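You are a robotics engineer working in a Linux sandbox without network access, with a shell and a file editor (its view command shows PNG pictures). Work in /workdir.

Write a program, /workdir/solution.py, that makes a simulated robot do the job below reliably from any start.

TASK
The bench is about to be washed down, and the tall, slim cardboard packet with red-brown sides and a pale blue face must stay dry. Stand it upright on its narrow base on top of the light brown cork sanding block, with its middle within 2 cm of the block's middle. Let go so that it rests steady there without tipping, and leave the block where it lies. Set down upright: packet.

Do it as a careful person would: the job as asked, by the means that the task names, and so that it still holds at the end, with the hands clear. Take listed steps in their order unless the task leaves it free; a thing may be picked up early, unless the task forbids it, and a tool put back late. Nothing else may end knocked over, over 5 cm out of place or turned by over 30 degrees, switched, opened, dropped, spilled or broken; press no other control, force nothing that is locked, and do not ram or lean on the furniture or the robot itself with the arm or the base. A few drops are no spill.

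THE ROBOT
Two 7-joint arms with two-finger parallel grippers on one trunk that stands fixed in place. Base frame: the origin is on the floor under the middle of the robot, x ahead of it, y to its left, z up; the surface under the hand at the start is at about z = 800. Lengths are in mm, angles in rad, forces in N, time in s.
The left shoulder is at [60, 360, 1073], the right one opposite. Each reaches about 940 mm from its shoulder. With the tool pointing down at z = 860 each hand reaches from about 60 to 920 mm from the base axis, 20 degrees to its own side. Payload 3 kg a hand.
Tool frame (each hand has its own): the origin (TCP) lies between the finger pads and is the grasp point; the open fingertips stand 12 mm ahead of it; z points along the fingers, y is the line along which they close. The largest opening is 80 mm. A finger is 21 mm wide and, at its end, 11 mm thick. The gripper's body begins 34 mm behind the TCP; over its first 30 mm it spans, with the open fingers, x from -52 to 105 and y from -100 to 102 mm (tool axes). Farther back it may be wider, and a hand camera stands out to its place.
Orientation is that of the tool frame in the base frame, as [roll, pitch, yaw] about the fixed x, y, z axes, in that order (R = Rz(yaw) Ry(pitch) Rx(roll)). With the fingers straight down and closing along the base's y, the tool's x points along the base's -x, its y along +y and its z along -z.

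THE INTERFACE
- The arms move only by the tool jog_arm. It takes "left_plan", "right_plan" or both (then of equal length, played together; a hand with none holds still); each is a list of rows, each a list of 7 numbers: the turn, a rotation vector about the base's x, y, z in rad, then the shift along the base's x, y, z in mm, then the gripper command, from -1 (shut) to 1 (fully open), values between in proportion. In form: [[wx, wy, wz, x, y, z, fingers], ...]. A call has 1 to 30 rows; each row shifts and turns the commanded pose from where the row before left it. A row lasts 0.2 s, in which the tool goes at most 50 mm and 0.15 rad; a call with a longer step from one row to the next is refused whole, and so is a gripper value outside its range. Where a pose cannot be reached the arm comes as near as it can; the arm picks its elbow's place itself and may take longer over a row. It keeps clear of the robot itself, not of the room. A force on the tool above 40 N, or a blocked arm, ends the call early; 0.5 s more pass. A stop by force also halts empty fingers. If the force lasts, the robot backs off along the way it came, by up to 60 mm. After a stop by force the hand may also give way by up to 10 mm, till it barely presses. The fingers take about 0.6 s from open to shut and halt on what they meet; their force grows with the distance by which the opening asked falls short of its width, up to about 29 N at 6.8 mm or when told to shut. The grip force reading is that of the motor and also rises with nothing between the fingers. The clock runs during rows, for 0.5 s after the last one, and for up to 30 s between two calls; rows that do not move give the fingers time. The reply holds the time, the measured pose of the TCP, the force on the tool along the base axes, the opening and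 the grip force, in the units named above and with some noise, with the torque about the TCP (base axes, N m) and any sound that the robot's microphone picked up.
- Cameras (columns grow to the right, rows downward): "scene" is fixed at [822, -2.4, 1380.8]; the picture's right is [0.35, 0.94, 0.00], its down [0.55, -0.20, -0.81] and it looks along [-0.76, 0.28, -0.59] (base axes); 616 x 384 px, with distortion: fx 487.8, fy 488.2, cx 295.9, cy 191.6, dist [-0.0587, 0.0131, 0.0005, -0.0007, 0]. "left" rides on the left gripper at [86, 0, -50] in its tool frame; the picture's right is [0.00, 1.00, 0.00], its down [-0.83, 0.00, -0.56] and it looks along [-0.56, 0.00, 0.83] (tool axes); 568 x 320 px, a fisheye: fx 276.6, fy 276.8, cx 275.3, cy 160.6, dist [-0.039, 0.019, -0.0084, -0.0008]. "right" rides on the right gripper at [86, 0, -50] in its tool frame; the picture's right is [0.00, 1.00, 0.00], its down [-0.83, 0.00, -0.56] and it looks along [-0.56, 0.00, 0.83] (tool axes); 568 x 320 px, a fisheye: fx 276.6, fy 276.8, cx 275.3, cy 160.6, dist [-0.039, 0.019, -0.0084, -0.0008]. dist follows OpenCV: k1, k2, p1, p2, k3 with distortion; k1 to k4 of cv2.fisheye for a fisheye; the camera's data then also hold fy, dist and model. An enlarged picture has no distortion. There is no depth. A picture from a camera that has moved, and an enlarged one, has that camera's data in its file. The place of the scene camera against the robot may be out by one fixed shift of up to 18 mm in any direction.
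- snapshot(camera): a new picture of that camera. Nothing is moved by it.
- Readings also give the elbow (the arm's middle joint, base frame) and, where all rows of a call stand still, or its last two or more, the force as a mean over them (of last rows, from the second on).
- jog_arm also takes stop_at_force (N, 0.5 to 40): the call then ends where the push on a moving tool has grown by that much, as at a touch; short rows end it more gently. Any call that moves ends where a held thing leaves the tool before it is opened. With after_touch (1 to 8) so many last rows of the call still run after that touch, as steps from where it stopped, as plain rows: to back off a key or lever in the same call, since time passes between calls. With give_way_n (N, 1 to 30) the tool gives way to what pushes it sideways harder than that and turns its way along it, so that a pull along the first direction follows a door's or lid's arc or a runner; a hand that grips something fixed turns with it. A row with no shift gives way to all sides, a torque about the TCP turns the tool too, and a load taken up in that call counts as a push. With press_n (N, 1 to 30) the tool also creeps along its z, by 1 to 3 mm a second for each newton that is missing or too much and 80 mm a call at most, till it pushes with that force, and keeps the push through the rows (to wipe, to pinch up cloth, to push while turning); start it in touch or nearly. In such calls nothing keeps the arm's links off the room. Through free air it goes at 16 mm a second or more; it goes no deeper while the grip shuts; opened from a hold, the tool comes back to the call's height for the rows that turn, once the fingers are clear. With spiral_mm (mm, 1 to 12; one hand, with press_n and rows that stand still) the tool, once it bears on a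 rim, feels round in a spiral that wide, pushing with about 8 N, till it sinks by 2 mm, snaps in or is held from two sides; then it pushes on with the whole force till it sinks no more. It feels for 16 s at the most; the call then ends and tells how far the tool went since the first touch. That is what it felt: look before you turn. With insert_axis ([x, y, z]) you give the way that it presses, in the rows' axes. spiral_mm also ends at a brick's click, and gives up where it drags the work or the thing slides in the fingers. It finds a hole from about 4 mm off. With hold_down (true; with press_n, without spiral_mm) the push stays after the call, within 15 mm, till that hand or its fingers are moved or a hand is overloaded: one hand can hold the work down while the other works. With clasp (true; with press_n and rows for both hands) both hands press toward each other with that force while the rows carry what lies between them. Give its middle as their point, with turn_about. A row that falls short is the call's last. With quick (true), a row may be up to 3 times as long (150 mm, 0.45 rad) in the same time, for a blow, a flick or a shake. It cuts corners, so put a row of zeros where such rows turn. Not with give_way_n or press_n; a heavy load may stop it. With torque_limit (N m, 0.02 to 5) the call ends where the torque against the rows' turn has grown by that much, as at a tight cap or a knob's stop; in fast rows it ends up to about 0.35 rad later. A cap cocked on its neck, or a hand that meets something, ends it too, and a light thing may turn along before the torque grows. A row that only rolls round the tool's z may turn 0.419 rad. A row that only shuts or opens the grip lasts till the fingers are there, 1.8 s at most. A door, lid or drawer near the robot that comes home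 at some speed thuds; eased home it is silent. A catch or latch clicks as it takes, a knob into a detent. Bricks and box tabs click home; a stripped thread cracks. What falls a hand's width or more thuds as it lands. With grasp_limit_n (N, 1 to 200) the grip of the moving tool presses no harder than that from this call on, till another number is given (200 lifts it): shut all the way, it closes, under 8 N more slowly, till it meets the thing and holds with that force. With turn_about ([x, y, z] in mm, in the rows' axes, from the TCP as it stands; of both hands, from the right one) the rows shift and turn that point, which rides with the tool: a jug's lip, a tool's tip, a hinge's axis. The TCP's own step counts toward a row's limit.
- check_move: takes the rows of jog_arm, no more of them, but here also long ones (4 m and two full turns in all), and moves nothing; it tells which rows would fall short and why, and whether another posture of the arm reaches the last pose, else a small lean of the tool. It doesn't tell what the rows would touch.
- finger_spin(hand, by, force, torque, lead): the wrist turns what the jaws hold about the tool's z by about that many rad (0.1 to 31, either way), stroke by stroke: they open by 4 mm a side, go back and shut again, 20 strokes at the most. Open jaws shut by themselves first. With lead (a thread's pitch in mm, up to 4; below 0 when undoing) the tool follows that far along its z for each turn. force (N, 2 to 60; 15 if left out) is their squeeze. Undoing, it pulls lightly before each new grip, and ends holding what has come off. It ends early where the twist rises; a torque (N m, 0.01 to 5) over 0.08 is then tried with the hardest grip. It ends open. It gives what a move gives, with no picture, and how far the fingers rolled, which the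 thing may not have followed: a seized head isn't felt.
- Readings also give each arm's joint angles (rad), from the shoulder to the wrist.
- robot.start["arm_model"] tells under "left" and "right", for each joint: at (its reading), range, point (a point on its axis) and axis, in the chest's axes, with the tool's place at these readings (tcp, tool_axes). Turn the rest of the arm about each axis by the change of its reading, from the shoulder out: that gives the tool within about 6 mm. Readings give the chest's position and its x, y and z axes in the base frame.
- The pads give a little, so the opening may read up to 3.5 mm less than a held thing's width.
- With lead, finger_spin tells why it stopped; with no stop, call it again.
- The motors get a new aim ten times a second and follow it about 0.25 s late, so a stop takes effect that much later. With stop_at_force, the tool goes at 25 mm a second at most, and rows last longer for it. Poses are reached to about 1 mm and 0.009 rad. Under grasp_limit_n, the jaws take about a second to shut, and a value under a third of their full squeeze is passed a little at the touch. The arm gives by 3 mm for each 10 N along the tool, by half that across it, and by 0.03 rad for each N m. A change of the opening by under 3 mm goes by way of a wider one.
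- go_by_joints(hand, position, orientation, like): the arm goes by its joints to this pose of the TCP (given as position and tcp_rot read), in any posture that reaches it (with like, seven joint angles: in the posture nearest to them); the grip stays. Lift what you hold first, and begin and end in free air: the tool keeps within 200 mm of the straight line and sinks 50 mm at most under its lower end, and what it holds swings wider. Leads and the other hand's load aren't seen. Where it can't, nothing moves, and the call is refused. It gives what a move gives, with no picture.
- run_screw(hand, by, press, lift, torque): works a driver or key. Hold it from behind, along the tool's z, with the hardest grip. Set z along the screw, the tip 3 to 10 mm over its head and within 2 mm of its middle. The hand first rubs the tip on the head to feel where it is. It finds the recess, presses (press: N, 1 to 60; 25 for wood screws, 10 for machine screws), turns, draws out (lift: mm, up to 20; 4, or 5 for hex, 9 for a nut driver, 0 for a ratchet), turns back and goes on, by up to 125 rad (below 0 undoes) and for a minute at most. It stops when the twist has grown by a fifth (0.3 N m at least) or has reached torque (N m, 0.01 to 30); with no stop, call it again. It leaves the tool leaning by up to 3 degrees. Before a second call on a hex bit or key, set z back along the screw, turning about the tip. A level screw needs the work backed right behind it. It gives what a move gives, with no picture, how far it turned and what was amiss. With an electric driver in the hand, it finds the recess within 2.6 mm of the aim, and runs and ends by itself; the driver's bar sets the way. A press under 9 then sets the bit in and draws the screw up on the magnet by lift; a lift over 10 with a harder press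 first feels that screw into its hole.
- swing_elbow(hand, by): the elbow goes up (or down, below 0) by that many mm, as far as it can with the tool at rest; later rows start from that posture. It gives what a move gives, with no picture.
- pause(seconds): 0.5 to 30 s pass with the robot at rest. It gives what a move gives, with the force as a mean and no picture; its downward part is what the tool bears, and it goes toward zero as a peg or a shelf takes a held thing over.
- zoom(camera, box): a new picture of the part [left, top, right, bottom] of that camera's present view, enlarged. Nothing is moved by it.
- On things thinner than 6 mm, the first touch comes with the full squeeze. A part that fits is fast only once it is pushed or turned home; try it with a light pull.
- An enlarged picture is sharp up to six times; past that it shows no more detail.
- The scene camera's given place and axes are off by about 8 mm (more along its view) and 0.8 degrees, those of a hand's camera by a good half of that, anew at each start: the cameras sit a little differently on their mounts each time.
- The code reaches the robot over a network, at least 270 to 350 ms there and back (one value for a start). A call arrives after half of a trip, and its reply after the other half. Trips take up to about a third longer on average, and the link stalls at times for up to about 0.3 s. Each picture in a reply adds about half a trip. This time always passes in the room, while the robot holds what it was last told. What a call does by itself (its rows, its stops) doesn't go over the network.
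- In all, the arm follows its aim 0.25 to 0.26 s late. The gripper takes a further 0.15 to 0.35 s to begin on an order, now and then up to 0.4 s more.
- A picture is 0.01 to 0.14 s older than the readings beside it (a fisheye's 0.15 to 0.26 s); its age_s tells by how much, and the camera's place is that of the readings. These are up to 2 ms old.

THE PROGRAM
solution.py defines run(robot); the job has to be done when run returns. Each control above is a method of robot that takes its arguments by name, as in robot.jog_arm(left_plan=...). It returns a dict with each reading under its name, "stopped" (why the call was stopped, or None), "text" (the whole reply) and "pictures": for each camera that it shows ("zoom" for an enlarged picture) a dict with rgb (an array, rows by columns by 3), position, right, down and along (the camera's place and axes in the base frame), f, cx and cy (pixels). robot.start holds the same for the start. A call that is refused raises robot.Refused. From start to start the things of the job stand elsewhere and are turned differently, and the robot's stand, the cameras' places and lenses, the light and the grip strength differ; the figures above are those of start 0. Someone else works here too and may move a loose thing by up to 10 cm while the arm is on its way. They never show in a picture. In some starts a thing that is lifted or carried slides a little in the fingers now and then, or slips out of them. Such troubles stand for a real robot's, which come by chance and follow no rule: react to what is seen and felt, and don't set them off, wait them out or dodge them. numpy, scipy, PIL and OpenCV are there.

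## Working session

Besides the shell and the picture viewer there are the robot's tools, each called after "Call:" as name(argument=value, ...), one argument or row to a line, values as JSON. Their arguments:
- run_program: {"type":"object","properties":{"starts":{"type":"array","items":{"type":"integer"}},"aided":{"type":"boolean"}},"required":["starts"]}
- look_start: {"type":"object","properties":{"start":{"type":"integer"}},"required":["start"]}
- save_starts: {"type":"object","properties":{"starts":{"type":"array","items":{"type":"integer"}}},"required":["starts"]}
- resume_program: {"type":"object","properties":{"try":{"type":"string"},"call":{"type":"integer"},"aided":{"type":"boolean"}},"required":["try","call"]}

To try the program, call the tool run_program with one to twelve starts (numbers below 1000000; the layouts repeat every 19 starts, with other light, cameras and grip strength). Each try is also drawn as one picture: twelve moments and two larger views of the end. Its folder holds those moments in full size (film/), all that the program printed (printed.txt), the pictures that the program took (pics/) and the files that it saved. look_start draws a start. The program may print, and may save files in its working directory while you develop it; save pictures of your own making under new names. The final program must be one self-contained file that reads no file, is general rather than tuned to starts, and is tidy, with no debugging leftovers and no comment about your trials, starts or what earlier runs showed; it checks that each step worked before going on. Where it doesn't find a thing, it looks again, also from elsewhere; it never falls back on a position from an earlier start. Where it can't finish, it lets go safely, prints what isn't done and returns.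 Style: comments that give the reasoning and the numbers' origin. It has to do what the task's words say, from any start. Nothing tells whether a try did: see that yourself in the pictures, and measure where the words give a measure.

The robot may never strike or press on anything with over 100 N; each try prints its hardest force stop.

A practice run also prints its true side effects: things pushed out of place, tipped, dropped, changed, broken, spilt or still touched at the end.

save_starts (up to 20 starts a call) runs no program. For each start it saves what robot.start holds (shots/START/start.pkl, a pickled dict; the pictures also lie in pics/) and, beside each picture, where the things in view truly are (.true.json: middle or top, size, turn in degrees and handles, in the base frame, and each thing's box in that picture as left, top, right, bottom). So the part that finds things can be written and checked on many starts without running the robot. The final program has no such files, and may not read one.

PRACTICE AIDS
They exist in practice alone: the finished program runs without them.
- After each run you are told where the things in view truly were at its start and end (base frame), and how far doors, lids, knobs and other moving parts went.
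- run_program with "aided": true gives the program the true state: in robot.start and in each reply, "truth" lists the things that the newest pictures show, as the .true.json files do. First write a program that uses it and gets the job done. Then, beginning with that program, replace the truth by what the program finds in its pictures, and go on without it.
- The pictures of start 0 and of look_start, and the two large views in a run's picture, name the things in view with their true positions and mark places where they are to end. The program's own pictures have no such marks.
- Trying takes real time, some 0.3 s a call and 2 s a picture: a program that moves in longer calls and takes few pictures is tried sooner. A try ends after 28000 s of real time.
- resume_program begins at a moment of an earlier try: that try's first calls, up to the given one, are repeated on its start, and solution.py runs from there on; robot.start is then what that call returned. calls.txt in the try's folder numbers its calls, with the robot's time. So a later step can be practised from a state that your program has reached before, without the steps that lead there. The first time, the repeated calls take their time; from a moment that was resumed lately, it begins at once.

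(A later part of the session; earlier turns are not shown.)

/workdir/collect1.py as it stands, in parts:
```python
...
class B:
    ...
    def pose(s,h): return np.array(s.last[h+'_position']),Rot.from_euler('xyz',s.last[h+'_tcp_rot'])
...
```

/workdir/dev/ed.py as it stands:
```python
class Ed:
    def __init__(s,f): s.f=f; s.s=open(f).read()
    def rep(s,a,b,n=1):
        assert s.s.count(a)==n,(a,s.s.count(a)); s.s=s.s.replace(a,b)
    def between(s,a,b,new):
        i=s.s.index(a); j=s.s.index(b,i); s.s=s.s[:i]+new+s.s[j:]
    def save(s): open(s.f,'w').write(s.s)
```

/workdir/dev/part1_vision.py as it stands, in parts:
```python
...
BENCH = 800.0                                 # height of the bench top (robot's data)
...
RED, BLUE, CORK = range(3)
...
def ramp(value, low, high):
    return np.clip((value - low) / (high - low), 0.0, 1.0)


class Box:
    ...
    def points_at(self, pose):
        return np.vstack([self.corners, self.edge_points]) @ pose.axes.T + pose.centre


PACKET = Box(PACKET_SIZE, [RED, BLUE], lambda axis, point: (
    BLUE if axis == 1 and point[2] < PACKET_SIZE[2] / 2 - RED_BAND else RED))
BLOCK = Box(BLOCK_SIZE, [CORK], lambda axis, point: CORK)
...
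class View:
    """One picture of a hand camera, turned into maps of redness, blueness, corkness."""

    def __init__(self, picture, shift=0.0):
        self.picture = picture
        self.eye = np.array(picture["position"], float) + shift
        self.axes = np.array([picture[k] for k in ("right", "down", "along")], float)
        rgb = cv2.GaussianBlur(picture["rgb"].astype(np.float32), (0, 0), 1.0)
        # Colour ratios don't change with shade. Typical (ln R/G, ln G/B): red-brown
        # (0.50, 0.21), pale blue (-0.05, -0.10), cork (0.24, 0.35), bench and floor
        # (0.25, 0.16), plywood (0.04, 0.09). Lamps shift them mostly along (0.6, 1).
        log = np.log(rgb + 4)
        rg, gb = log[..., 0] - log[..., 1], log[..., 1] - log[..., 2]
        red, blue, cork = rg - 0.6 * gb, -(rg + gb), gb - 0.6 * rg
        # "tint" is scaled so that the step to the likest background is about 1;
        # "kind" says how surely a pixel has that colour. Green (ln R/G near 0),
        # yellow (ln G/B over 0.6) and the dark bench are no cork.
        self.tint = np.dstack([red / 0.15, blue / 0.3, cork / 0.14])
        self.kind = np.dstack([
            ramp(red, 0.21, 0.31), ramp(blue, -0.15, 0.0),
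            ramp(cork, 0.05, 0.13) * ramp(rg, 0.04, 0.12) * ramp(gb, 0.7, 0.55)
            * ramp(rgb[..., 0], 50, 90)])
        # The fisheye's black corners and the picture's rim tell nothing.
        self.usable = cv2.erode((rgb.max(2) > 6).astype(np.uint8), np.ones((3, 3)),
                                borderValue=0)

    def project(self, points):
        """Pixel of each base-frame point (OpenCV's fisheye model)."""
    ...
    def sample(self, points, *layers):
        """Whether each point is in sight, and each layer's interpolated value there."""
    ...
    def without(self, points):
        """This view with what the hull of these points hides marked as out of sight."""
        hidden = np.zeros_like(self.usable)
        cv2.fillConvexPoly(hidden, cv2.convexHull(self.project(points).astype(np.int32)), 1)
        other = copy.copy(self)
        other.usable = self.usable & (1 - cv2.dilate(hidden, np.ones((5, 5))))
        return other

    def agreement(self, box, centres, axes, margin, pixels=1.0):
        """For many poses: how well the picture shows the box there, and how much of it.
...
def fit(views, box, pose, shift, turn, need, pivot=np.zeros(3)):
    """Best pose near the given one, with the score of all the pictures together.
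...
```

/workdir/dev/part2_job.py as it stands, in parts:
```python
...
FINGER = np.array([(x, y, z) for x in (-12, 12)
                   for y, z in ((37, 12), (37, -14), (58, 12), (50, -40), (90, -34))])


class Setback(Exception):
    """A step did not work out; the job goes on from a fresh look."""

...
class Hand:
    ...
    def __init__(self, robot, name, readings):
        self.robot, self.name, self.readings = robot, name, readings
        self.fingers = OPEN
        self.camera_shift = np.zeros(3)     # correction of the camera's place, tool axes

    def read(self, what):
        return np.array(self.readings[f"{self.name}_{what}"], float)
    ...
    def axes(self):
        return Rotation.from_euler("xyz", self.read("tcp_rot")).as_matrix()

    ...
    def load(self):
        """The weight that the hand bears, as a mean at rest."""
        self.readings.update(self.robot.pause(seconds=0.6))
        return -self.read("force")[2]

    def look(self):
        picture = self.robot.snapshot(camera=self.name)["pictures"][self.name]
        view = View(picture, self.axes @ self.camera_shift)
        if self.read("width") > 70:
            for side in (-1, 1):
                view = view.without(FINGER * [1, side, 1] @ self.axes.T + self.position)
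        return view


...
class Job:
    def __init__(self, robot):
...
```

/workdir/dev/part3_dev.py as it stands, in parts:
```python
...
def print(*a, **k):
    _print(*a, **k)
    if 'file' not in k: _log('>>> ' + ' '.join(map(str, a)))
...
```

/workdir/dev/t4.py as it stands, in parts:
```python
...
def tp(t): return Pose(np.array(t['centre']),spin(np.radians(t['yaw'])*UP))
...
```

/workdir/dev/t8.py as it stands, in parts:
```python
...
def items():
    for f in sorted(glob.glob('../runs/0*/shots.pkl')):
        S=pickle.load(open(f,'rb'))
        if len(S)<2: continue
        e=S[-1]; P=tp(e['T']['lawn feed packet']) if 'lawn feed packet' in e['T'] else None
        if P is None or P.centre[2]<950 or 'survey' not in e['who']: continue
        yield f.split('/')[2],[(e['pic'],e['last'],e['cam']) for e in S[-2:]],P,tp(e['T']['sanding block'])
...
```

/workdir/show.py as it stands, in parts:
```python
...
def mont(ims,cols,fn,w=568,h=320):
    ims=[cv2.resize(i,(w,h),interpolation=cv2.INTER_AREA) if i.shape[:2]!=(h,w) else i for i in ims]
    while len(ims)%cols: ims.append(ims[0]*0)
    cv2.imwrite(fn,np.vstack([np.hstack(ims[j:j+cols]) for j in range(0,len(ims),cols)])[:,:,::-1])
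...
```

View /workdir/pics/show.png

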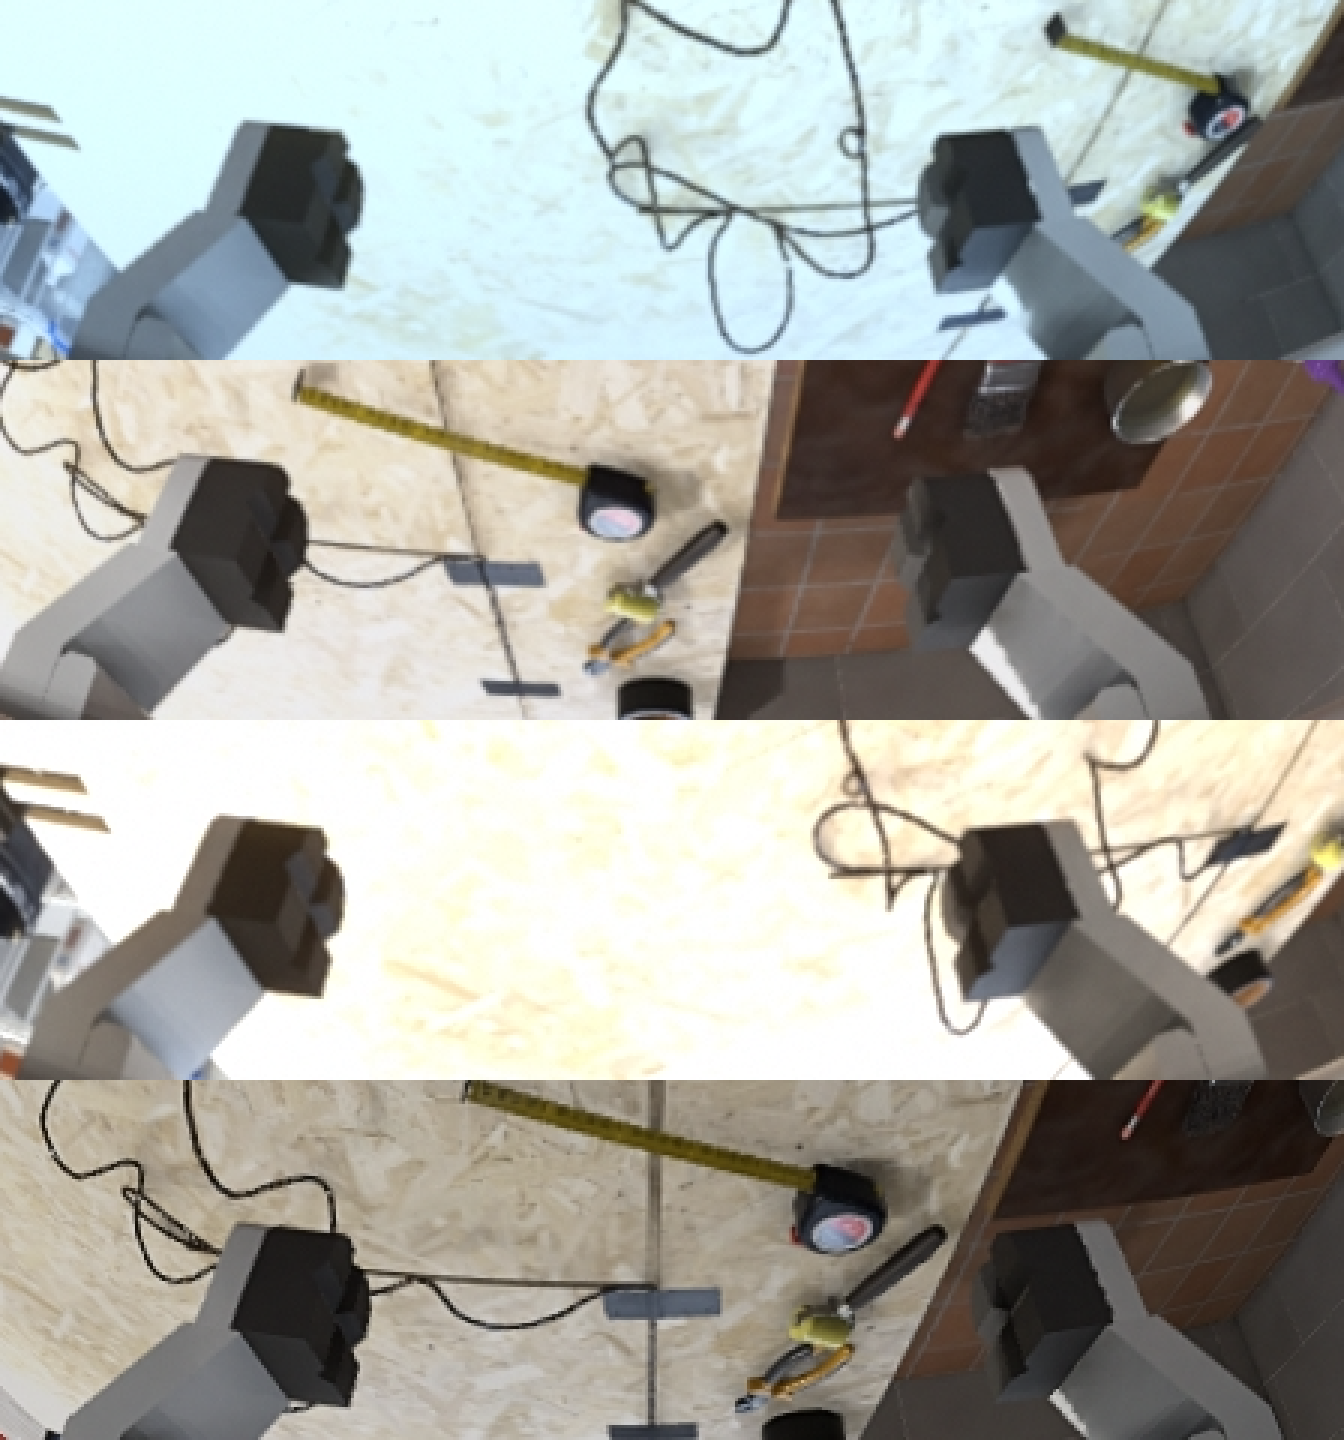

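```bash
cd /workdir/dev; cat > c2.py <<'E'
from t4 import *
import json,os
def allpics():
    for d in sorted(glob.glob('../shots/*'),key=lambda s:int(s.split('/')[-1])):
        st=pickle.load(open(d+'/start.pkl','rb')); T={}
        for c in('scene','left','right'):
            for t in json.load(open(f'{d}/pics/000_{c}.true.json'))['things']: T[t['name']]=t
        for c in('left','right'): yield 'shot'+d.split('/')[-1],'start',c,st['pictures'][c],st,T
    for f in sorted(glob.glob('../runs/00[34]*/data.pkl')):
        for e in pickle.load(open(f,'rb')):
            for c in('left','right'):
                if c in e['pics']: yield f.split('/')[2],e['tag'],c,e['pics'][c],e['last'],e['T']
    for f in sorted(glob.glob('../runs/*/shots.pkl')):
        for i,e in enumerate(pickle.load(open(f,'rb'))):
            yield f.split('/')[2],f"{i}:{e['who'][-1]}",e['cam'],e['pic'],e['last'],e['T']
LINK=np.array([(10,s*(y+d),z) for s in(-1,1) for y,z in zip(np.linspace(50,66,6),np.linspace(-16,-30,6)) for d in(-3,0,3)])
if __name__=='__main__':
    ims=[]
    for k,(r,tag,c,pic,last,T) in enumerate(allpics()):
        if k%9==0 and k<110:
            v=View(pic); tcp=np.array(last[c+'_position']); R=Rotation.from_euler('xyz',last[c+'_tcp_rot']).as_matrix()
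            im=pic['rgb'].copy()
            for u in v.project(LINK@R.T+tcp): im[int(min(u[1],319)),int(u[0])]=(255,0,0)
            ims.append(cv2.resize(im[220:,40:528],None,fx=2,fy=2,interpolation=cv2.INTER_NEAREST))
    cv2.imwrite('../pics/show.png',np.hstack([np.vstack(ims[:6]),np.vstack(ims[6:12])])[:,:,::-1])
E
python3 c2.py
```

```text
(no output)
```

View /workdir/pics/show.png

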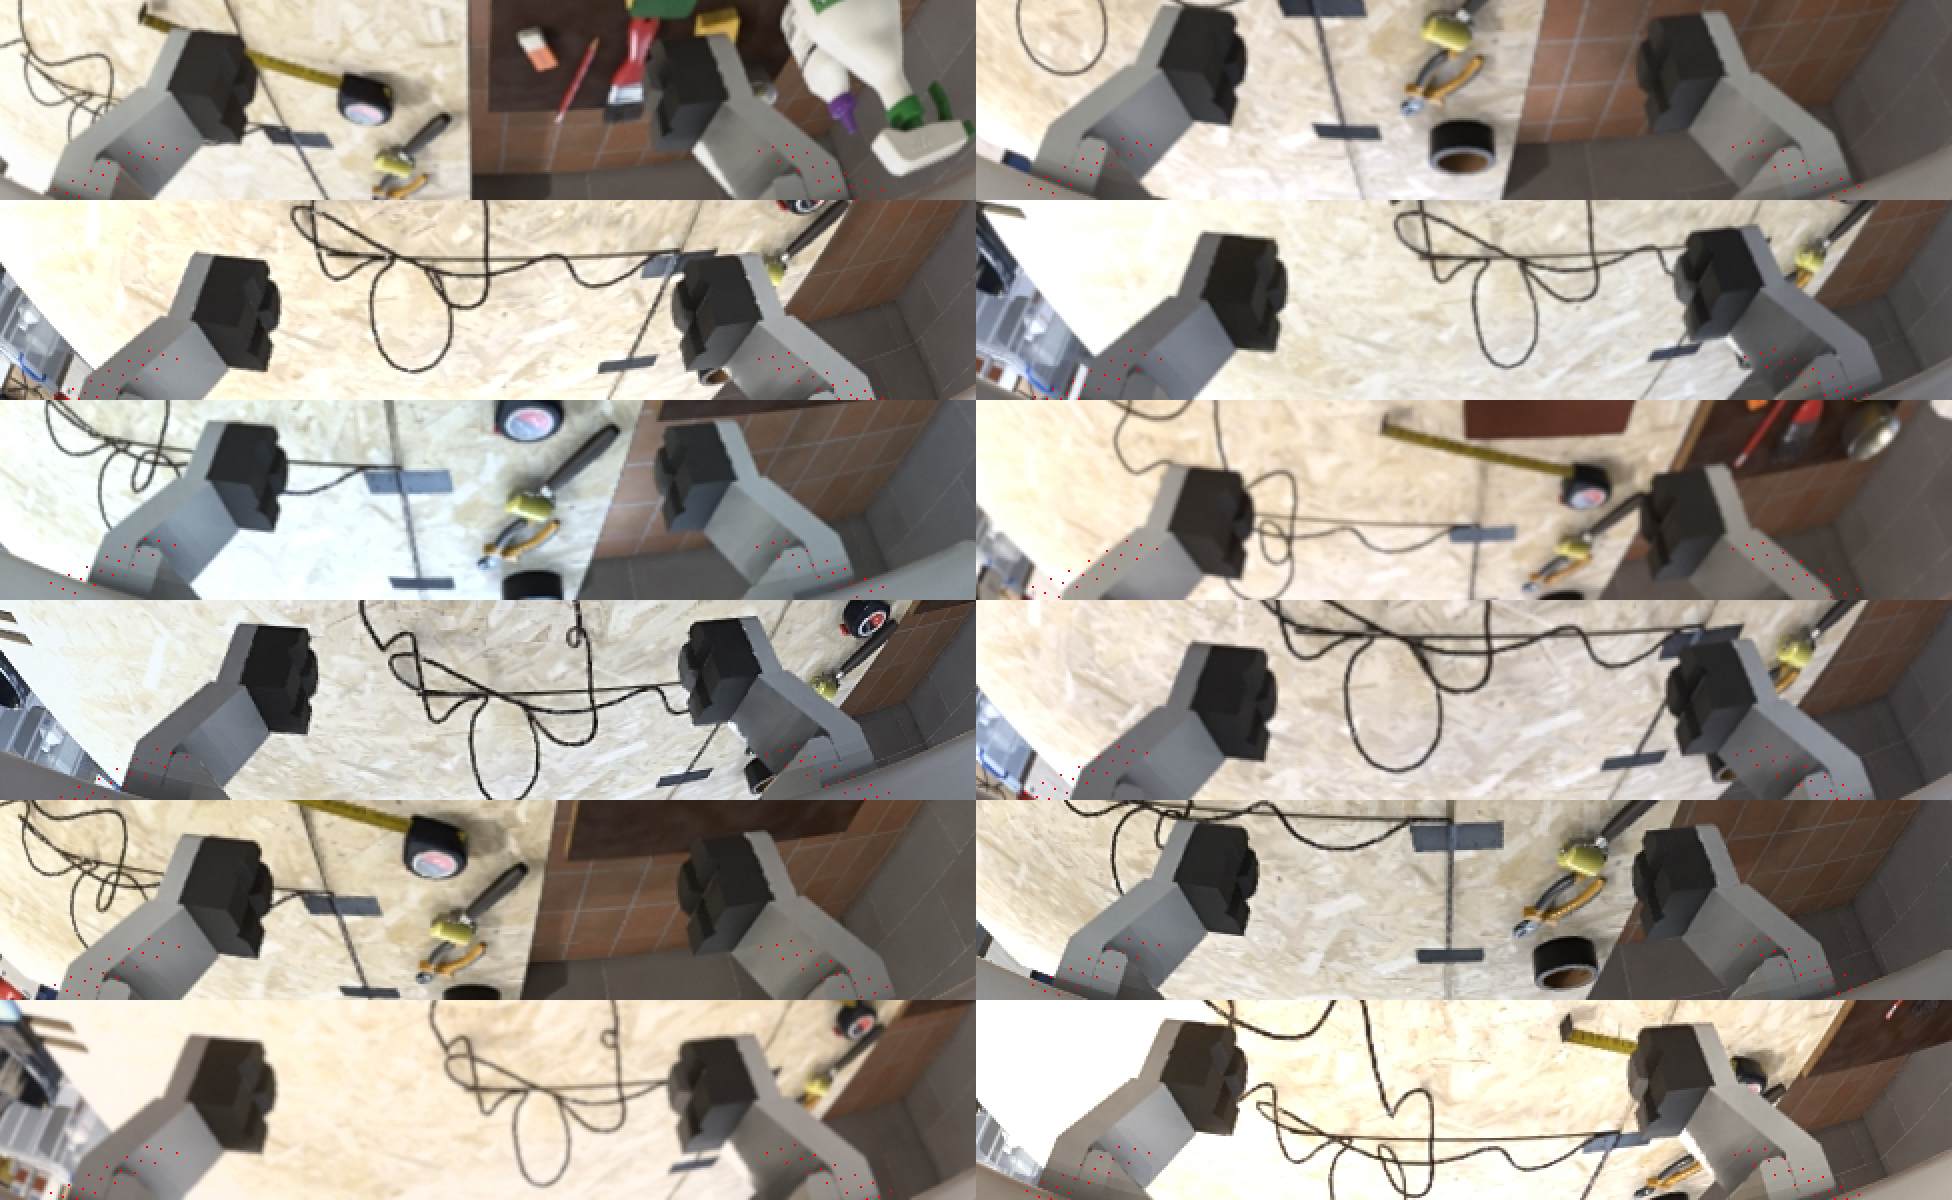

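```bash
cd /workdir/dev; cat > c3.py <<'E'
from c2 import *
LINK=np.array([(8,s*(y+d),z) for s in(-1,1) for y,z in zip(np.linspace(44,54,6),np.linspace(-13,-24,6)) for d in(-3,0,3)])
def chroma(pic):
    rgb=cv2.GaussianBlur(pic['rgb'].astype(np.float32),(0,0),1.0); l=np.log(rgb+4)
    return np.dstack([l[...,0]-l[...,1],l[...,1]-l[...,2],rgb[...,1]])
def facecol(v,ch,box,pose,col,others=()):
    eye=pose.axes.T@(v.eye-pose.centre); facing=(np.r_[-eye,eye]-np.tile(box.half,2))/np.linalg.norm(eye)
    m=(facing[box.face]>0.15)&(box.face_colour==col)
    if not m.any(): return np.full(3,np.nan)
    seen,val=v.sample(box.face_points[m]@pose.axes.T+pose.centre,ch)
    return np.median(val[seen],0) if seen.sum()>=6 else np.full(3,np.nan)
rows=[]
G=np.array([(x,y,BENCH) for x in np.arange(480,800,10) for y in np.arange(-600,600,10)],float)
for r,tag,c,pic,last,T in allpics():
    if last[c+'_width']<70: continue
    tcp=np.array(last[c+'_position']); R=Rotation.from_euler('xyz',last[c+'_tcp_rot']).as_matrix()
    v0=View(pic); v=mk(pic,last,c); ch=chroma(pic)
    seen,val=v0.sample(LINK@R.T+tcp,ch); link=np.median(val[seen],0)
    seen,val=v.sample(G,ch); bench=np.median(val[seen],0) if seen.sum()>50 else np.full(3,np.nan)
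    red=blue=cork=np.full(3,np.nan)
    if 'lawn feed packet' in T and not T['lawn feed packet'].get('tilt',0)>3:
        P=tp(T['lawn feed packet']); red=facecol(v,ch,PACKET,P,RED); blue=facecol(v,ch,PACKET,P,BLUE)
        if 'sanding block' in T: cork=facecol(v.without(PACKET.points_at(P)),ch,BLOCK,tp(T['sanding block']),CORK)
    rows.append((r,tag,c,link,bench,red,blue,cork))
pickle.dump(rows,open('chroma.pkl','wb')); print(len(rows))
E
python3 c3.py; cat > c4.py <<'E'
import pickle,numpy as np,matplotlib; matplotlib.use('Agg'); import matplotlib.pyplot as plt
rows=pickle.load(open('chroma.pkl','rb'))
A={k:np.array([r[3+i] for r in rows]) for i,k in enumerate('link bench red blue cork'.split())}
fig,ax=plt.subplots(1,3,figsize=(21,8))
for a,ref in zip(ax,(None,'link','bench')):
    for k,col in zip(A,('gray','k','r','b','orange')):
        d=A[k][:,:2]-(0 if ref is None else A[ref][:,:2]-np.nanmedian(A[ref][:,:2],0))
        a.plot(d[:,0],d[:,1],'.',color=col,ms=4)
        print(ref,k,np.nanmedian(d,0).round(3),np.nanstd(d,0).round(3),'red idx sd',np.nanstd(d[:,0]-.6*d[:,1]).round(3),'cork idx',np.nanstd(d[:,1]-.6*d[:,0]).round(3))
    a.set_xlim(-.3,.8); a.set_ylim(-.3,.6); a.grid(); a.set_title(str(ref))
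plt.tight_layout(); plt.savefig('../pics/show.png',dpi=80)
E
python3 c4.py
```

```text
1217Traceback (most recent call last):
  File "/workdir/dev/c4.py", line 1, in <module>
    import pickle,numpy as np,matplotlib; matplotlib.use('Agg'); import matplotlib.pyplot as plt
    ^^^^^^^^^^^^^^^^^^^^^^^^^^^^^^^^^^^^
ModuleNotFoundError: No module named 'matplotlib'
```

```bash
cd /workdir/dev; cat > c4.py <<'E'
import pickle,numpy as np,cv2
rows=pickle.load(open('chroma.pkl','rb'))
A={k:np.array([r[3+i] for r in rows]) for i,k in enumerate('link bench red blue cork'.split())}
ims=[]
for ref in (None,'link','bench'):
    im=np.full((540,660,3),255,np.uint8); px=lambda p:(int((p[0]+.3)*600),int((.6-p[1])*600))
    for t in np.arange(-.3,.81,.1): cv2.line(im,px((t,-.3)),px((t,.6)),(200,)*3 if abs(t)>.01 else (0,)*3); cv2.line(im,px((-.3,t)),px((.8,t)),(200,)*3 if abs(t)>.01 else (0,)*3)
    for k,col in zip(A,((128,)*3,(0,0,0),(0,0,255),(255,0,0),(0,160,255))):
        d=A[k][:,:2]-(0 if ref is None else A[ref][:,:2]-np.nanmedian(A[ref][:,:2],0))
        for p in d[np.isfinite(d[:,0])]: cv2.circle(im,px(p),2,col,-1)
        print(ref,k,np.nanmedian(d,0).round(3),np.nanstd(d,0).round(3),'red idx sd',np.nanstd(d[:,0]-.6*d[:,1]).round(3),'cork idx',np.nanstd(d[:,1]-.6*d[:,0]).round(3))
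    cv2.putText(im,str(ref),(10,25),0,.8,(0,0,0),2); ims.append(im)
cv2.imwrite('../pics/show.png',np.hstack(ims))
E
python3 c4.py
```

```text
None link [-0.017 -0.022] [0.038 0.034] red idx sd 0.025 cork idx 0.021
None bench [0.06  0.092] [0.103 0.046] red idx sd 0.084 cork idx 0.041
None red [0.494 0.21 ] [0.083 0.056] red idx sd 0.064 cork idx 0.041
None blue [-0.055 -0.101] [0.042 0.044] red idx sd 0.027 cork idx 0.028
None cork [0.254 0.343] [0.042 0.056] red idx sd 0.028 cork idx 0.041
link link [-0.017 -0.022] [0. 0.] red idx sd 0.0 cork idx 0.0
link bench [0.051 0.096] [0.1   0.036] red idx sd 0.081 cork idx 0.033
link red [0.487 0.2  ] [0.081 0.044] red idx sd 0.064 cork idx 0.033
link blue [-0.055 -0.113] [0.033 0.027] red idx sd 0.024 cork idx 0.018
link cork [0.257 0.337] [0.041 0.047] red idx sd 0.027 cork idx 0.033
bench link [-0.008 -0.025] [0.1   0.036] red idx sd 0.081 cork idx 0.033
bench bench [0.06  0.092] [0. 0.] red idx sd 0.0 cork idx 0.0
bench red [0.484 0.181] [0.126 0.043] red idx sd 0.108 cork idx 0.052
bench blue [-0.048 -0.11 ] [0.095 0.038] red idx sd 0.076 cork idx 0.032
bench cork [0.248 0.327] [0.094 0.046] red idx sd 0.079 cork idx 0.045
```

View /workdir/pics/show.png

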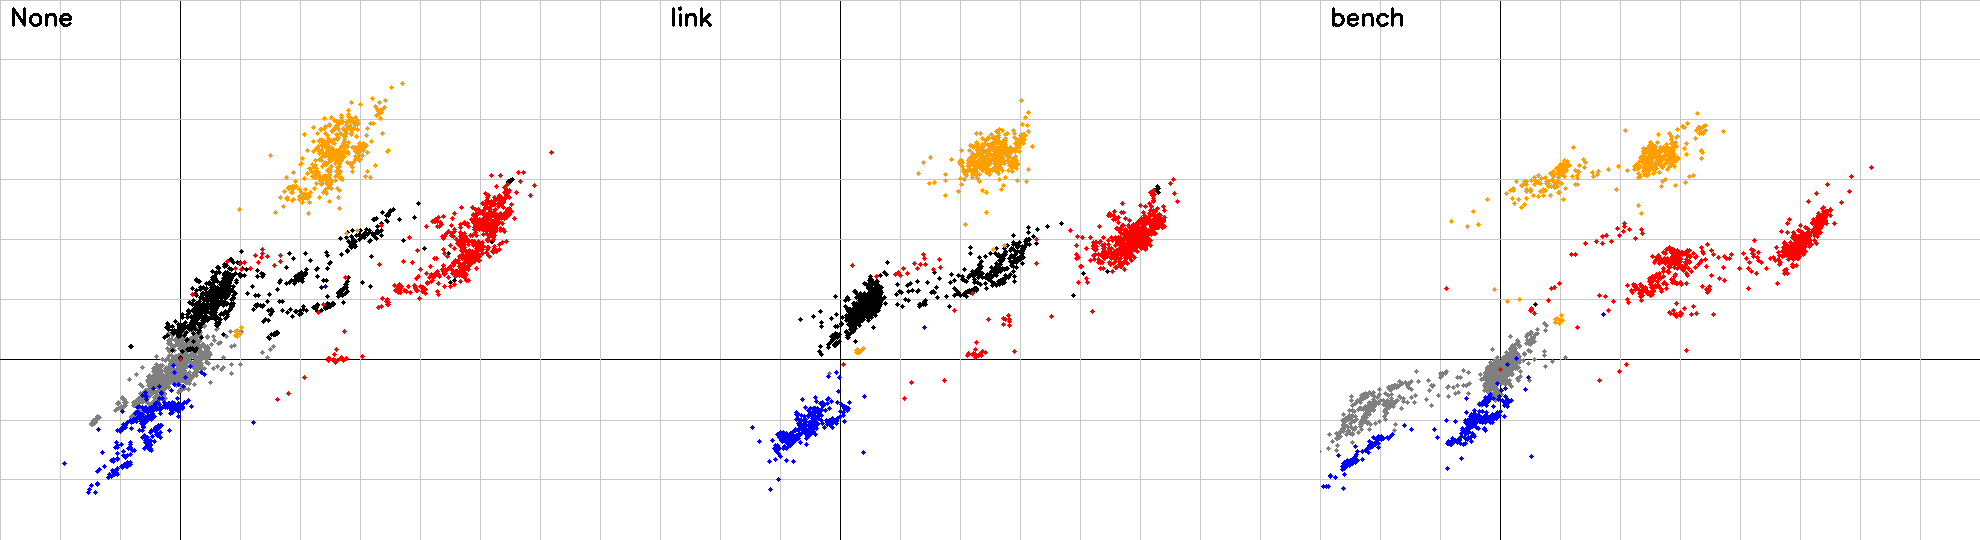

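```bash
cd /workdir/dev; cat > c5.py <<'E'
import pickle,numpy as np,collections
rows=pickle.load(open('chroma.pkl','rb'))
G=collections.defaultdict(list)
for r in rows: G[(r[0].split('start')[-1].replace('shot',''),r[2])].append(r)
out=[]
for k,rs in G.items():
    L=np.array([r[3] for r in rs]); lm=np.median(L,0)
    R=np.array([r[5][:2]-r[3][:2] for r in rs]); K=np.array([r[7][:2]-r[3][:2] for r in rs]);B=np.array([r[6][:2]-r[3][:2] for r in rs])
    import warnings; warnings.simplefilter('ignore')
    r=np.nanmedian(R,0);k_=np.nanmedian(K,0);b=np.nanmedian(B,0)
    out.append((r[0]-.6*r[1],k,len(rs),lm.round(2),L.std(0)[:2].round(3),r.round(2),k_.round(2),round(k_[1]-.6*k_[0],2),b.round(2)))
o=sorted([x for x in out if np.isfinite(x[0])],key=lambda x:x[0])
for x in o[:14]+o[-4:]: print(round(x[0],2),*x[1:])
print()
for x in out:
    if x[1][0]=='103' or np.hypot(*x[3][:2])>.1: print(round(x[0],2),*x[1:])
print('within-camera link sd',np.median([x[4] for x in out if x[2]>5],0))
print('link',np.percentile([x[3] for x in out],[0,2,10,50,90,98,100],axis=0).round(2))
E
python3 c5.py
```

```text
0.23 ('20', 'right') 35 [ 2.0000e-02 -3.0000e-02  1.2551e+02] [0.011 0.005] [0.25 0.04] [0.27 0.36] 0.2 [-0.07 -0.11]
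0.24 ('20', 'left') 14 [5.0000e-02 1.0000e-02 1.0231e+02] [0.011 0.007] [0.3  0.09] [0.05 0.04] 0.01 [-0.09 -0.12]
0.27 ('12', 'left') 3 [ 4.0000e-02 -1.0000e-02  1.3274e+02] [0.01 0.01] [0.37 0.17] [0.29 0.36] 0.19 [-0.02 -0.07]
0.31 ('505', 'right') 1 [-4.0000e-02 -1.0000e-02  1.0008e+02] [0. 0.] [0.37 0.09] [nan nan] nan [-0.03 -0.07]
0.32 ('35', 'left') 21 [-8.0000e-02 -9.0000e-02  1.3222e+02] [0.01  0.005] [0.44 0.21] [0.28 0.37] 0.2 [-0.03 -0.1 ]
0.32 ('103', 'right') 17 [-1.4000e-01 -1.0000e-01  1.2315e+02] [0.004 0.004] [0.41 0.15] [0.24 0.35] 0.21 [-0.05 -0.07]
0.32 ('6', 'left') 3 [-3.0000e-02 -6.0000e-02  1.2386e+02] [0.002 0.009] [0.46 0.23] [0.27 0.39] 0.23 [nan nan]
0.33 ('16', 'left') 37 [-4.0000e-02 -3.0000e-02  1.3135e+02] [0.015 0.012] [0.48 0.25] [0.29 0.38] 0.21 [-0.02 -0.06]
0.33 ('10', 'right') 3 [-1.0000e-02 -4.0000e-02  1.0678e+02] [0.004 0.004] [0.4  0.12] [0.27 0.35] 0.18 [-0.03 -0.09]
0.33 ('508', 'right') 1 [-3.0000e-02 -2.0000e-02  1.1068e+02] [0. 0.] [0.43 0.16] [nan nan] nan [-0.05 -0.09]
0.33 ('513', 'left') 1 [-1.000e-02 -4.000e-02  1.415e+02] [0. 0.] [0.45 0.19] [0.25 0.3 ] 0.15 [nan nan]
0.34 ('1', 'right') 5 [3.0000e-02 4.0000e-02 1.1187e+02] [0.033 0.024] [0.48 0.23] [0.24 0.37] 0.22 [-0.05 -0.09]
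0.34 ('502', 'right') 1 [5.0000e-02 4.0000e-02 1.2496e+02] [0. 0.] [0.46 0.19] [0.22 0.35] 0.22 [-0.06 -0.08]
0.34 ('8', 'left') 3 [8.0000e-02 4.0000e-02 1.3087e+02] [0.007 0.008] [0.46 0.19] [0.26 0.33] 0.18 [ 0.11 -0.03]
0.4 ('515', 'right') 1 [0.0000e+00 1.0000e-02 1.5788e+02] [0. 0.] [0.56 0.27] [0.15 0.33] 0.24 [nan nan]
0.4 ('530', 'left') 1 [-4.0000e-02 -8.0000e-02  1.4092e+02] [0. 0.] [0.52 0.21] [0.29 0.36] 0.19 [-0.06 -0.11]
0.4 ('530', 'right') 1 [-5.0000e-02 -7.0000e-02  1.0462e+02] [0. 0.] [0.55 0.26] [0.27 0.35] 0.19 [nan nan]
0.41 ('525', 'right') 1 [3.0000e-02 5.0000e-02 1.3009e+02] [0. 0.] [0.56 0.24] [0.24 0.34] 0.2 [-0.04 -0.12]

0.39 ('3', 'right') 5 [-9.0000e-02 -8.0000e-02  1.3232e+02] [0.01  0.002] [0.52 0.22] [0.26 0.35] 0.19 [-0.04 -0.11]
nan ('103', 'left') 9 [ 1.0000e-02 -2.0000e-02  1.1493e+02] [0.003 0.004] [nan nan] [0.26 0.39] 0.23 [nan nan]
0.32 ('103', 'right') 17 [-1.4000e-01 -1.0000e-01  1.2315e+02] [0.004 0.004] [0.41 0.15] [0.24 0.35] 0.21 [-0.05 -0.07]
nan ('512', 'right') 1 [5.0000e-02 9.0000e-02 1.1393e+02] [0. 0.] [nan nan] [nan nan] nan [nan nan]
0.32 ('35', 'left') 21 [-8.0000e-02 -9.0000e-02  1.3222e+02] [0.01  0.005] [0.44 0.21] [0.28 0.37] 0.2 [-0.03 -0.1 ]
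0.37 ('24', 'left') 3 [-6.000e-02 -9.000e-02  9.579e+01] [0.003 0.003] [0.52 0.24] [0.27 0.38] 0.21 [-0.05 -0.09]
0.37 ('27', 'left') 10 [-9.0000e-02 -8.0000e-02  1.1318e+02] [0.016 0.01 ] [0.49 0.2 ] [0.28 0.36] 0.19 [-0.06 -0.11]
nan ('105', 'right') 9 [-1.0000e-01 -7.0000e-02  1.3669e+02] [0.011 0.004] [nan nan] [nan nan] nan [nan nan]
within-camera link sd [0.012 0.006]
link [[-1.4000e-01 -1.0000e-01  7.3820e+01]
 [-9.0000e-02 -8.0000e-02  8.6050e+01]
 [-5.0000e-02 -6.0000e-02  9.9090e+01]
 [ 0.0000e+00 -1.0000e-02  1.1834e+02]
 [ 3.0000e-02  4.0000e-02  1.3856e+02]
 [ 5.0000e-02  6.0000e-02  1.4774e+02]
 [ 9.0000e-02  9.0000e-02  1.7083e+02]]
```

```bash
cd /workdir/dev; cp part1_vision.py old1b.py; cp part2_job.py old2b.py; python3 - <<'E'
import pickle,numpy as np,collections,warnings
warnings.simplefilter('ignore')
rows=pickle.load(open('chroma.pkl','rb'))
ref={}
for r in rows:
    if 'survey' in r[1] and (r[0],r[2]) not in ref: ref[r[0],r[2]]=r[3][:2]
print(len(ref),'first-lookout link colour',np.median(list(ref.values()),0).round(3))
for name,i in(('red',5),('blue',6),('cork',7),('bg',4)):
    d=np.array([r[i][:2]-ref[r[0],r[2]] for r in rows if (r[0],r[2]) in ref and r[0][:3] in('003','004','005','006')]); d=d[np.isfinite(d[:,0])]
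    for nm,dd in ([(name,d)] if name!='bg' else [('ply',d[d[:,0]<.1]),('bench',d[d[:,0]>.2])]):
        P=lambda v:np.percentile(v,[2,10,50,90,98]).round(2)
        print(nm,len(dd),np.median(dd,0).round(2),'red',P(dd[:,0]-.6*dd[:,1]),'blue',P(-dd.sum(1)),'cork',P(dd[:,1]-.6*dd[:,0]))
E
```

```text
90 first-lookout link colour [-0.012 -0.018]
red 295 [0.5  0.22] red [0.3  0.32 0.37 0.39 0.4 ] blue [-0.83 -0.79 -0.73 -0.65 -0.63] cork [-0.11 -0.1  -0.07 -0.05 -0.02]
blue 103 [-0.04 -0.09] red [-0.01  0.    0.01  0.03  0.07] blue [-0.02  0.08  0.13  0.18  0.2 ] cork [-0.09 -0.08 -0.07 -0.04 -0.02]
cork 166 [0.28 0.37] red [0.01 0.03 0.06 0.08 0.12] blue [-0.73 -0.69 -0.64 -0.59 -0.54] cork [0.13 0.18 0.2  0.22 0.24]
ply 113 [0.07 0.12] red [-0.02 -0.02 -0.01  0.01  0.02] blue [-0.22 -0.21 -0.18 -0.14 -0.12] cork [0.05 0.06 0.08 0.09 0.11]
bench 181 [0.3  0.17] red [0.13 0.15 0.18 0.21 0.37] blue [-0.8  -0.55 -0.47 -0.38 -0.37] cork [-0.07 -0.01  0.    0.02  0.03]
```

```bash
cd /workdir/dev; python3 - <<'E'
from ed import Ed
e=Ed('part1_vision.py')
e.between("    def __init__(self, picture, shift=0.0):","        # The fisheye's black corners",'''    def __init__(self, picture, shift=0.0, grey=(0.0, 0.0)):
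        """shift corrects the camera's place; grey is the chroma that it gives a grey thing."""
        self.picture = picture
        self.eye = np.array(picture["position"], float) + shift
        self.axes = np.array([picture[k] for k in ("right", "down", "along")], float)
        rgb = cv2.GaussianBlur(picture["rgb"].astype(np.float32), (0, 0), 1.0)
        # Chroma, (ln R/G, ln G/B), doesn't change with shade. Measured against grey:
        # red-brown (0.50, 0.22), pale blue (-0.04, -0.09), cork (0.28, 0.37), bench and
        # floor (0.30, 0.17), plywood (0.07, 0.12). Lamps shift it mostly along (0.6, 1).
        self.chroma = -np.diff(np.log(rgb + 4), axis=2) - np.float32(grey)
        rg, gb = self.chroma[..., 0], self.chroma[..., 1]
        red, blue, cork = rg - 0.6 * gb, -(rg + gb), gb - 0.6 * rg
        # "tint" is scaled so that the step to the likest background is about 1;
        # "kind" says how surely a pixel has that colour. Green (ln R/G near 0),
        # yellow (ln G/B over 0.6) and the dark bench are no cork.
        self.tint = np.dstack([red / 0.15, blue / 0.3, cork / 0.14])
        self.kind = np.dstack([
            ramp(red, 0.21, 0.31), ramp(blue, -0.15, 0.0),
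            ramp(cork, 0.07, 0.15) * ramp(rg, 0.06, 0.14) * ramp(gb, 0.72, 0.57)
            * ramp(rgb[..., 0], 50, 90)])
''')
e.save()
e=Ed('part2_job.py')
e.rep('''(50, -40), (90, -34))])
''','''(50, -40), (90, -34))])
# Points on the two grey links behind the open fingers, which the camera always sees.
LINKS = np.array([(8, side * (44 + 10 * along + across), -13 - 11 * along)
                  for side in (-1, 1) for along in np.linspace(0, 1, 6) for across in (-3, 0, 3)])
''')
e.rep('''        self.camera_shift = np.zeros(3)     # correction of the camera's place, tool axes
''','''        self.camera_shift = np.zeros(3)     # correction of the camera's place, tool axes
        self.grey = None                    # the camera's colour cast
''')
e.rep('''        view = View(picture, self.axes @ self.camera_shift)
''','''        if self.grey is None:
            # The first look is with open fingers, high above everything.
            raw = View(picture)
            self.grey = np.median(raw.sample(LINKS @ self.axes.T + self.position, raw.chroma)[1], 0)
        view = View(picture, self.axes @ self.camera_shift, self.grey)
''')
e.save()
E
cat > c6.py <<'E'
# scores at the true pose, old colours against new
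from c2 import allpics
from t4 import *
import old1b as O, json
LINKS=np.array([(8,s*(44+10*a+d),-13-11*a) for s in(-1,1) for a in np.linspace(0,1,6) for d in(-3,0,3)])
def toolof(last,c): return np.array(last[c+'_position']),Rotation.from_euler('xyz',last[c+'_tcp_rot']).as_matrix()
def greyof(pic,last,c):
    tcp,R=toolof(last,c); raw=View(pic); return np.median(raw.sample(LINKS@R.T+tcp,raw.chroma)[1],0)
def mask(v,last,c):
    tcp,R=toolof(last,c)
    if last[c+'_width']>70:
        for s in(-1,1): v=v.without(FINGER*[1,s,1]@R.T+tcp)
    return v
def items():
    grey={}
    T103={t['name']:t for t in json.load(open('../shots/103/pics/000_right.true.json'))['things']}
    for r,tag,c,pic,last,T in allpics():
        if (r,c) not in grey: grey[r,c]=greyof(pic,last,c)
        if r=='011_start103': T=T103
        if r[:3] in('007','008','009','010') or len(T)<2 or T['lawn feed packet'].get('tilt',0)>2: continue
        yield r,tag,c,pic,last,T,grey[r,c]
def one(a):
    r,tag,c,pic,last,T,g=a; P=tp(T['lawn feed packet']); K=tp(T['sanding block']); out=[]
    for M,v in((O,O.View(pic)),(sys.modules['part1_vision'],View(pic,0.,g))):
        v=mask(v,last,c); vb=v.without(PACKET.points_at(P))
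        sp=v.agreement(PACKET,P.centre[None],P.axes[None],3.)[1][0]; sb=vb.agreement(BLOCK,K.centre[None],K.axes[None],3.)[1][0]
        p=M.fit([v],PACKET,P,[7,7,0],[0,0,.15],.3) if sp>.5 else None; b=M.fit([vb],BLOCK,K,[7,7,0],[0,0,.15],.3) if sb>.5 else None
        out+=[p.score if p else np.nan,np.linalg.norm(p.centre-P.centre) if p else np.nan,b.score if b else np.nan,np.linalg.norm(b.centre-K.centre) if b else np.nan]
    return r,tag,c,out
if __name__=='__main__':
    from multiprocessing import Pool
    with Pool() as p: R=p.map(one,list(items()))
    A=np.array([x[3] for x in R]); print(len(A))
    for i,n in enumerate('oldP oldPerr oldB oldBerr newP newPerr newB newBerr'.split()): print(n,np.nanpercentile(A[:,i],[0,1,5,25,50,95,100]).round(2))
    for col in(4,6):
        for i in np.argsort(np.nan_to_num(A[:,col],nan=9))[:8]: print(R[i][:3],A[i].round(2))
        print()
    for x in R:
        if x[0]=='011_start103' and int(x[1].split(':')[0])<3: print(x[:3],np.round(x[3],2))
E
time python3 c6.py
```

```text
747
oldP [0.64 0.66 0.76 0.9  0.95 0.99 1.  ]
oldPerr [ 0.43  0.91  1.34  3.45  4.73 11.32 23.74]
oldB [0.5  0.51 0.75 0.87 0.93 0.97 0.98]
oldBerr [ 0.33  1.25  2.03  4.28  6.53 14.98 39.74]
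newP [0.64 0.71 0.78 0.9  0.95 0.99 1.  ]
newPerr [ 0.39  0.84  1.3   3.33  4.55 11.36 22.97]
newB [0.3  0.74 0.8  0.88 0.93 0.98 0.98]
newBerr [ 0.3   1.12  1.81  4.25  6.4  14.64 40.01]
('005_start16', '26:look', 'left') [0.65 8.77  nan  nan 0.64 3.32  nan  nan]
('006_start35', '66:survey', 'right') [ 0.76 10.97  0.92  5.08  0.71 15.23  0.94  4.42]
('006_start35', '57:survey', 'right') [ 0.76 14.21  0.91  3.89  0.71 16.24  0.93  3.86]
('006_start35', '102:survey', 'right') [0.78 8.24 0.89 4.89 0.71 1.44 0.9  4.7 ]
('006_start35', '25:survey', 'right') [ 0.76  6.88  0.88  6.26  0.71 11.77  0.9   4.58]
('006_start35', '128:survey', 'right') [ 0.76 12.59  0.92  4.48  0.71 12.35  0.93  4.37]
('006_start35', '74:survey', 'right') [ 0.78  8.01  0.91  3.32  0.71 15.51  0.93  3.16]
('006_start35', '120:survey', 'right') [ 0.77  6.7   0.87  4.96  0.72 12.65  0.9   5.08]

('006_start16', '56:survey', 'left') [ 0.69 12.68  0.52 14.84  0.78 10.87  0.3  30.96]
('006_start35', '138:pick', 'right') [ 0.84  5.49  0.59 10.18  0.83  5.54  0.6   9.99]
('006_start35', '141:pick', 'right') [0.97 3.48 0.63 7.23 0.97 3.54 0.63 7.16]
('006_start35', '143:lower_onto', 'right') [0.97 3.29 0.63 6.08 0.97 3.2  0.64 6.32]
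('006_start35', '140:pick', 'right') [0.99 3.11 0.68 6.86 0.99 3.07 0.68 6.93]
('006_start16', '48:survey', 'left') [ 0.7  11.81  0.73 15.98  0.79 10.67  0.73 16.01]
('shot2', 'start', 'left') [0.94 8.16 0.75 9.02 0.94 8.19 0.75 9.07]
('006_start16', '105:survey', 'left') [ 0.72 15.66  0.75 10.41  0.78 14.76  0.75 10.52]

('011_start103', '0:survey', 'left') [0.95 6.02 0.97 6.15 0.94 6.1  0.97 6.14]
('011_start103', '1:survey', 'right') [0.83 5.51 0.62 5.02 0.91 3.92 0.98 4.56]
('011_start103', '2:pick', 'right') [0.66 6.71 0.52 3.29 0.96 1.04 0.94 4.74]
real	6m5.852s
user	10m51.530s
sys	0m14.212s
```

```bash
cd /workdir/dev; cat > t6.py <<'E'
from c6 import *
sys.path.insert(0,'..'); from show import mont
ims=[]
for a in sys.argv[1:]:
  r,ids=a.split(':'); S=pickle.load(open(f'../runs/{r}/shots.pkl','rb'))
  for i in map(int,ids.split(',')):
    e=S[i]; f=next(x for x in S if x['cam']==e['cam']); g=greyof(f['pic'],f['last'],f['cam']); print(g.round(2))
    v=mask(View(e['pic'],0.,g),e['last'],e['cam']); ims+= [e['pic']['rgb'],(v.kind*255*v.usable[...,None]).astype(np.uint8)]
mont(ims,2,'../pics/show.png')
E
python3 t6.py 006_start35:66 011_start103:2 005_start16:26 006_start16:56
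```

```text
[-0.05 -0.07]
[-0.15 -0.1 ]
[-0.04 -0.03]
[-0.04 -0.03]
```

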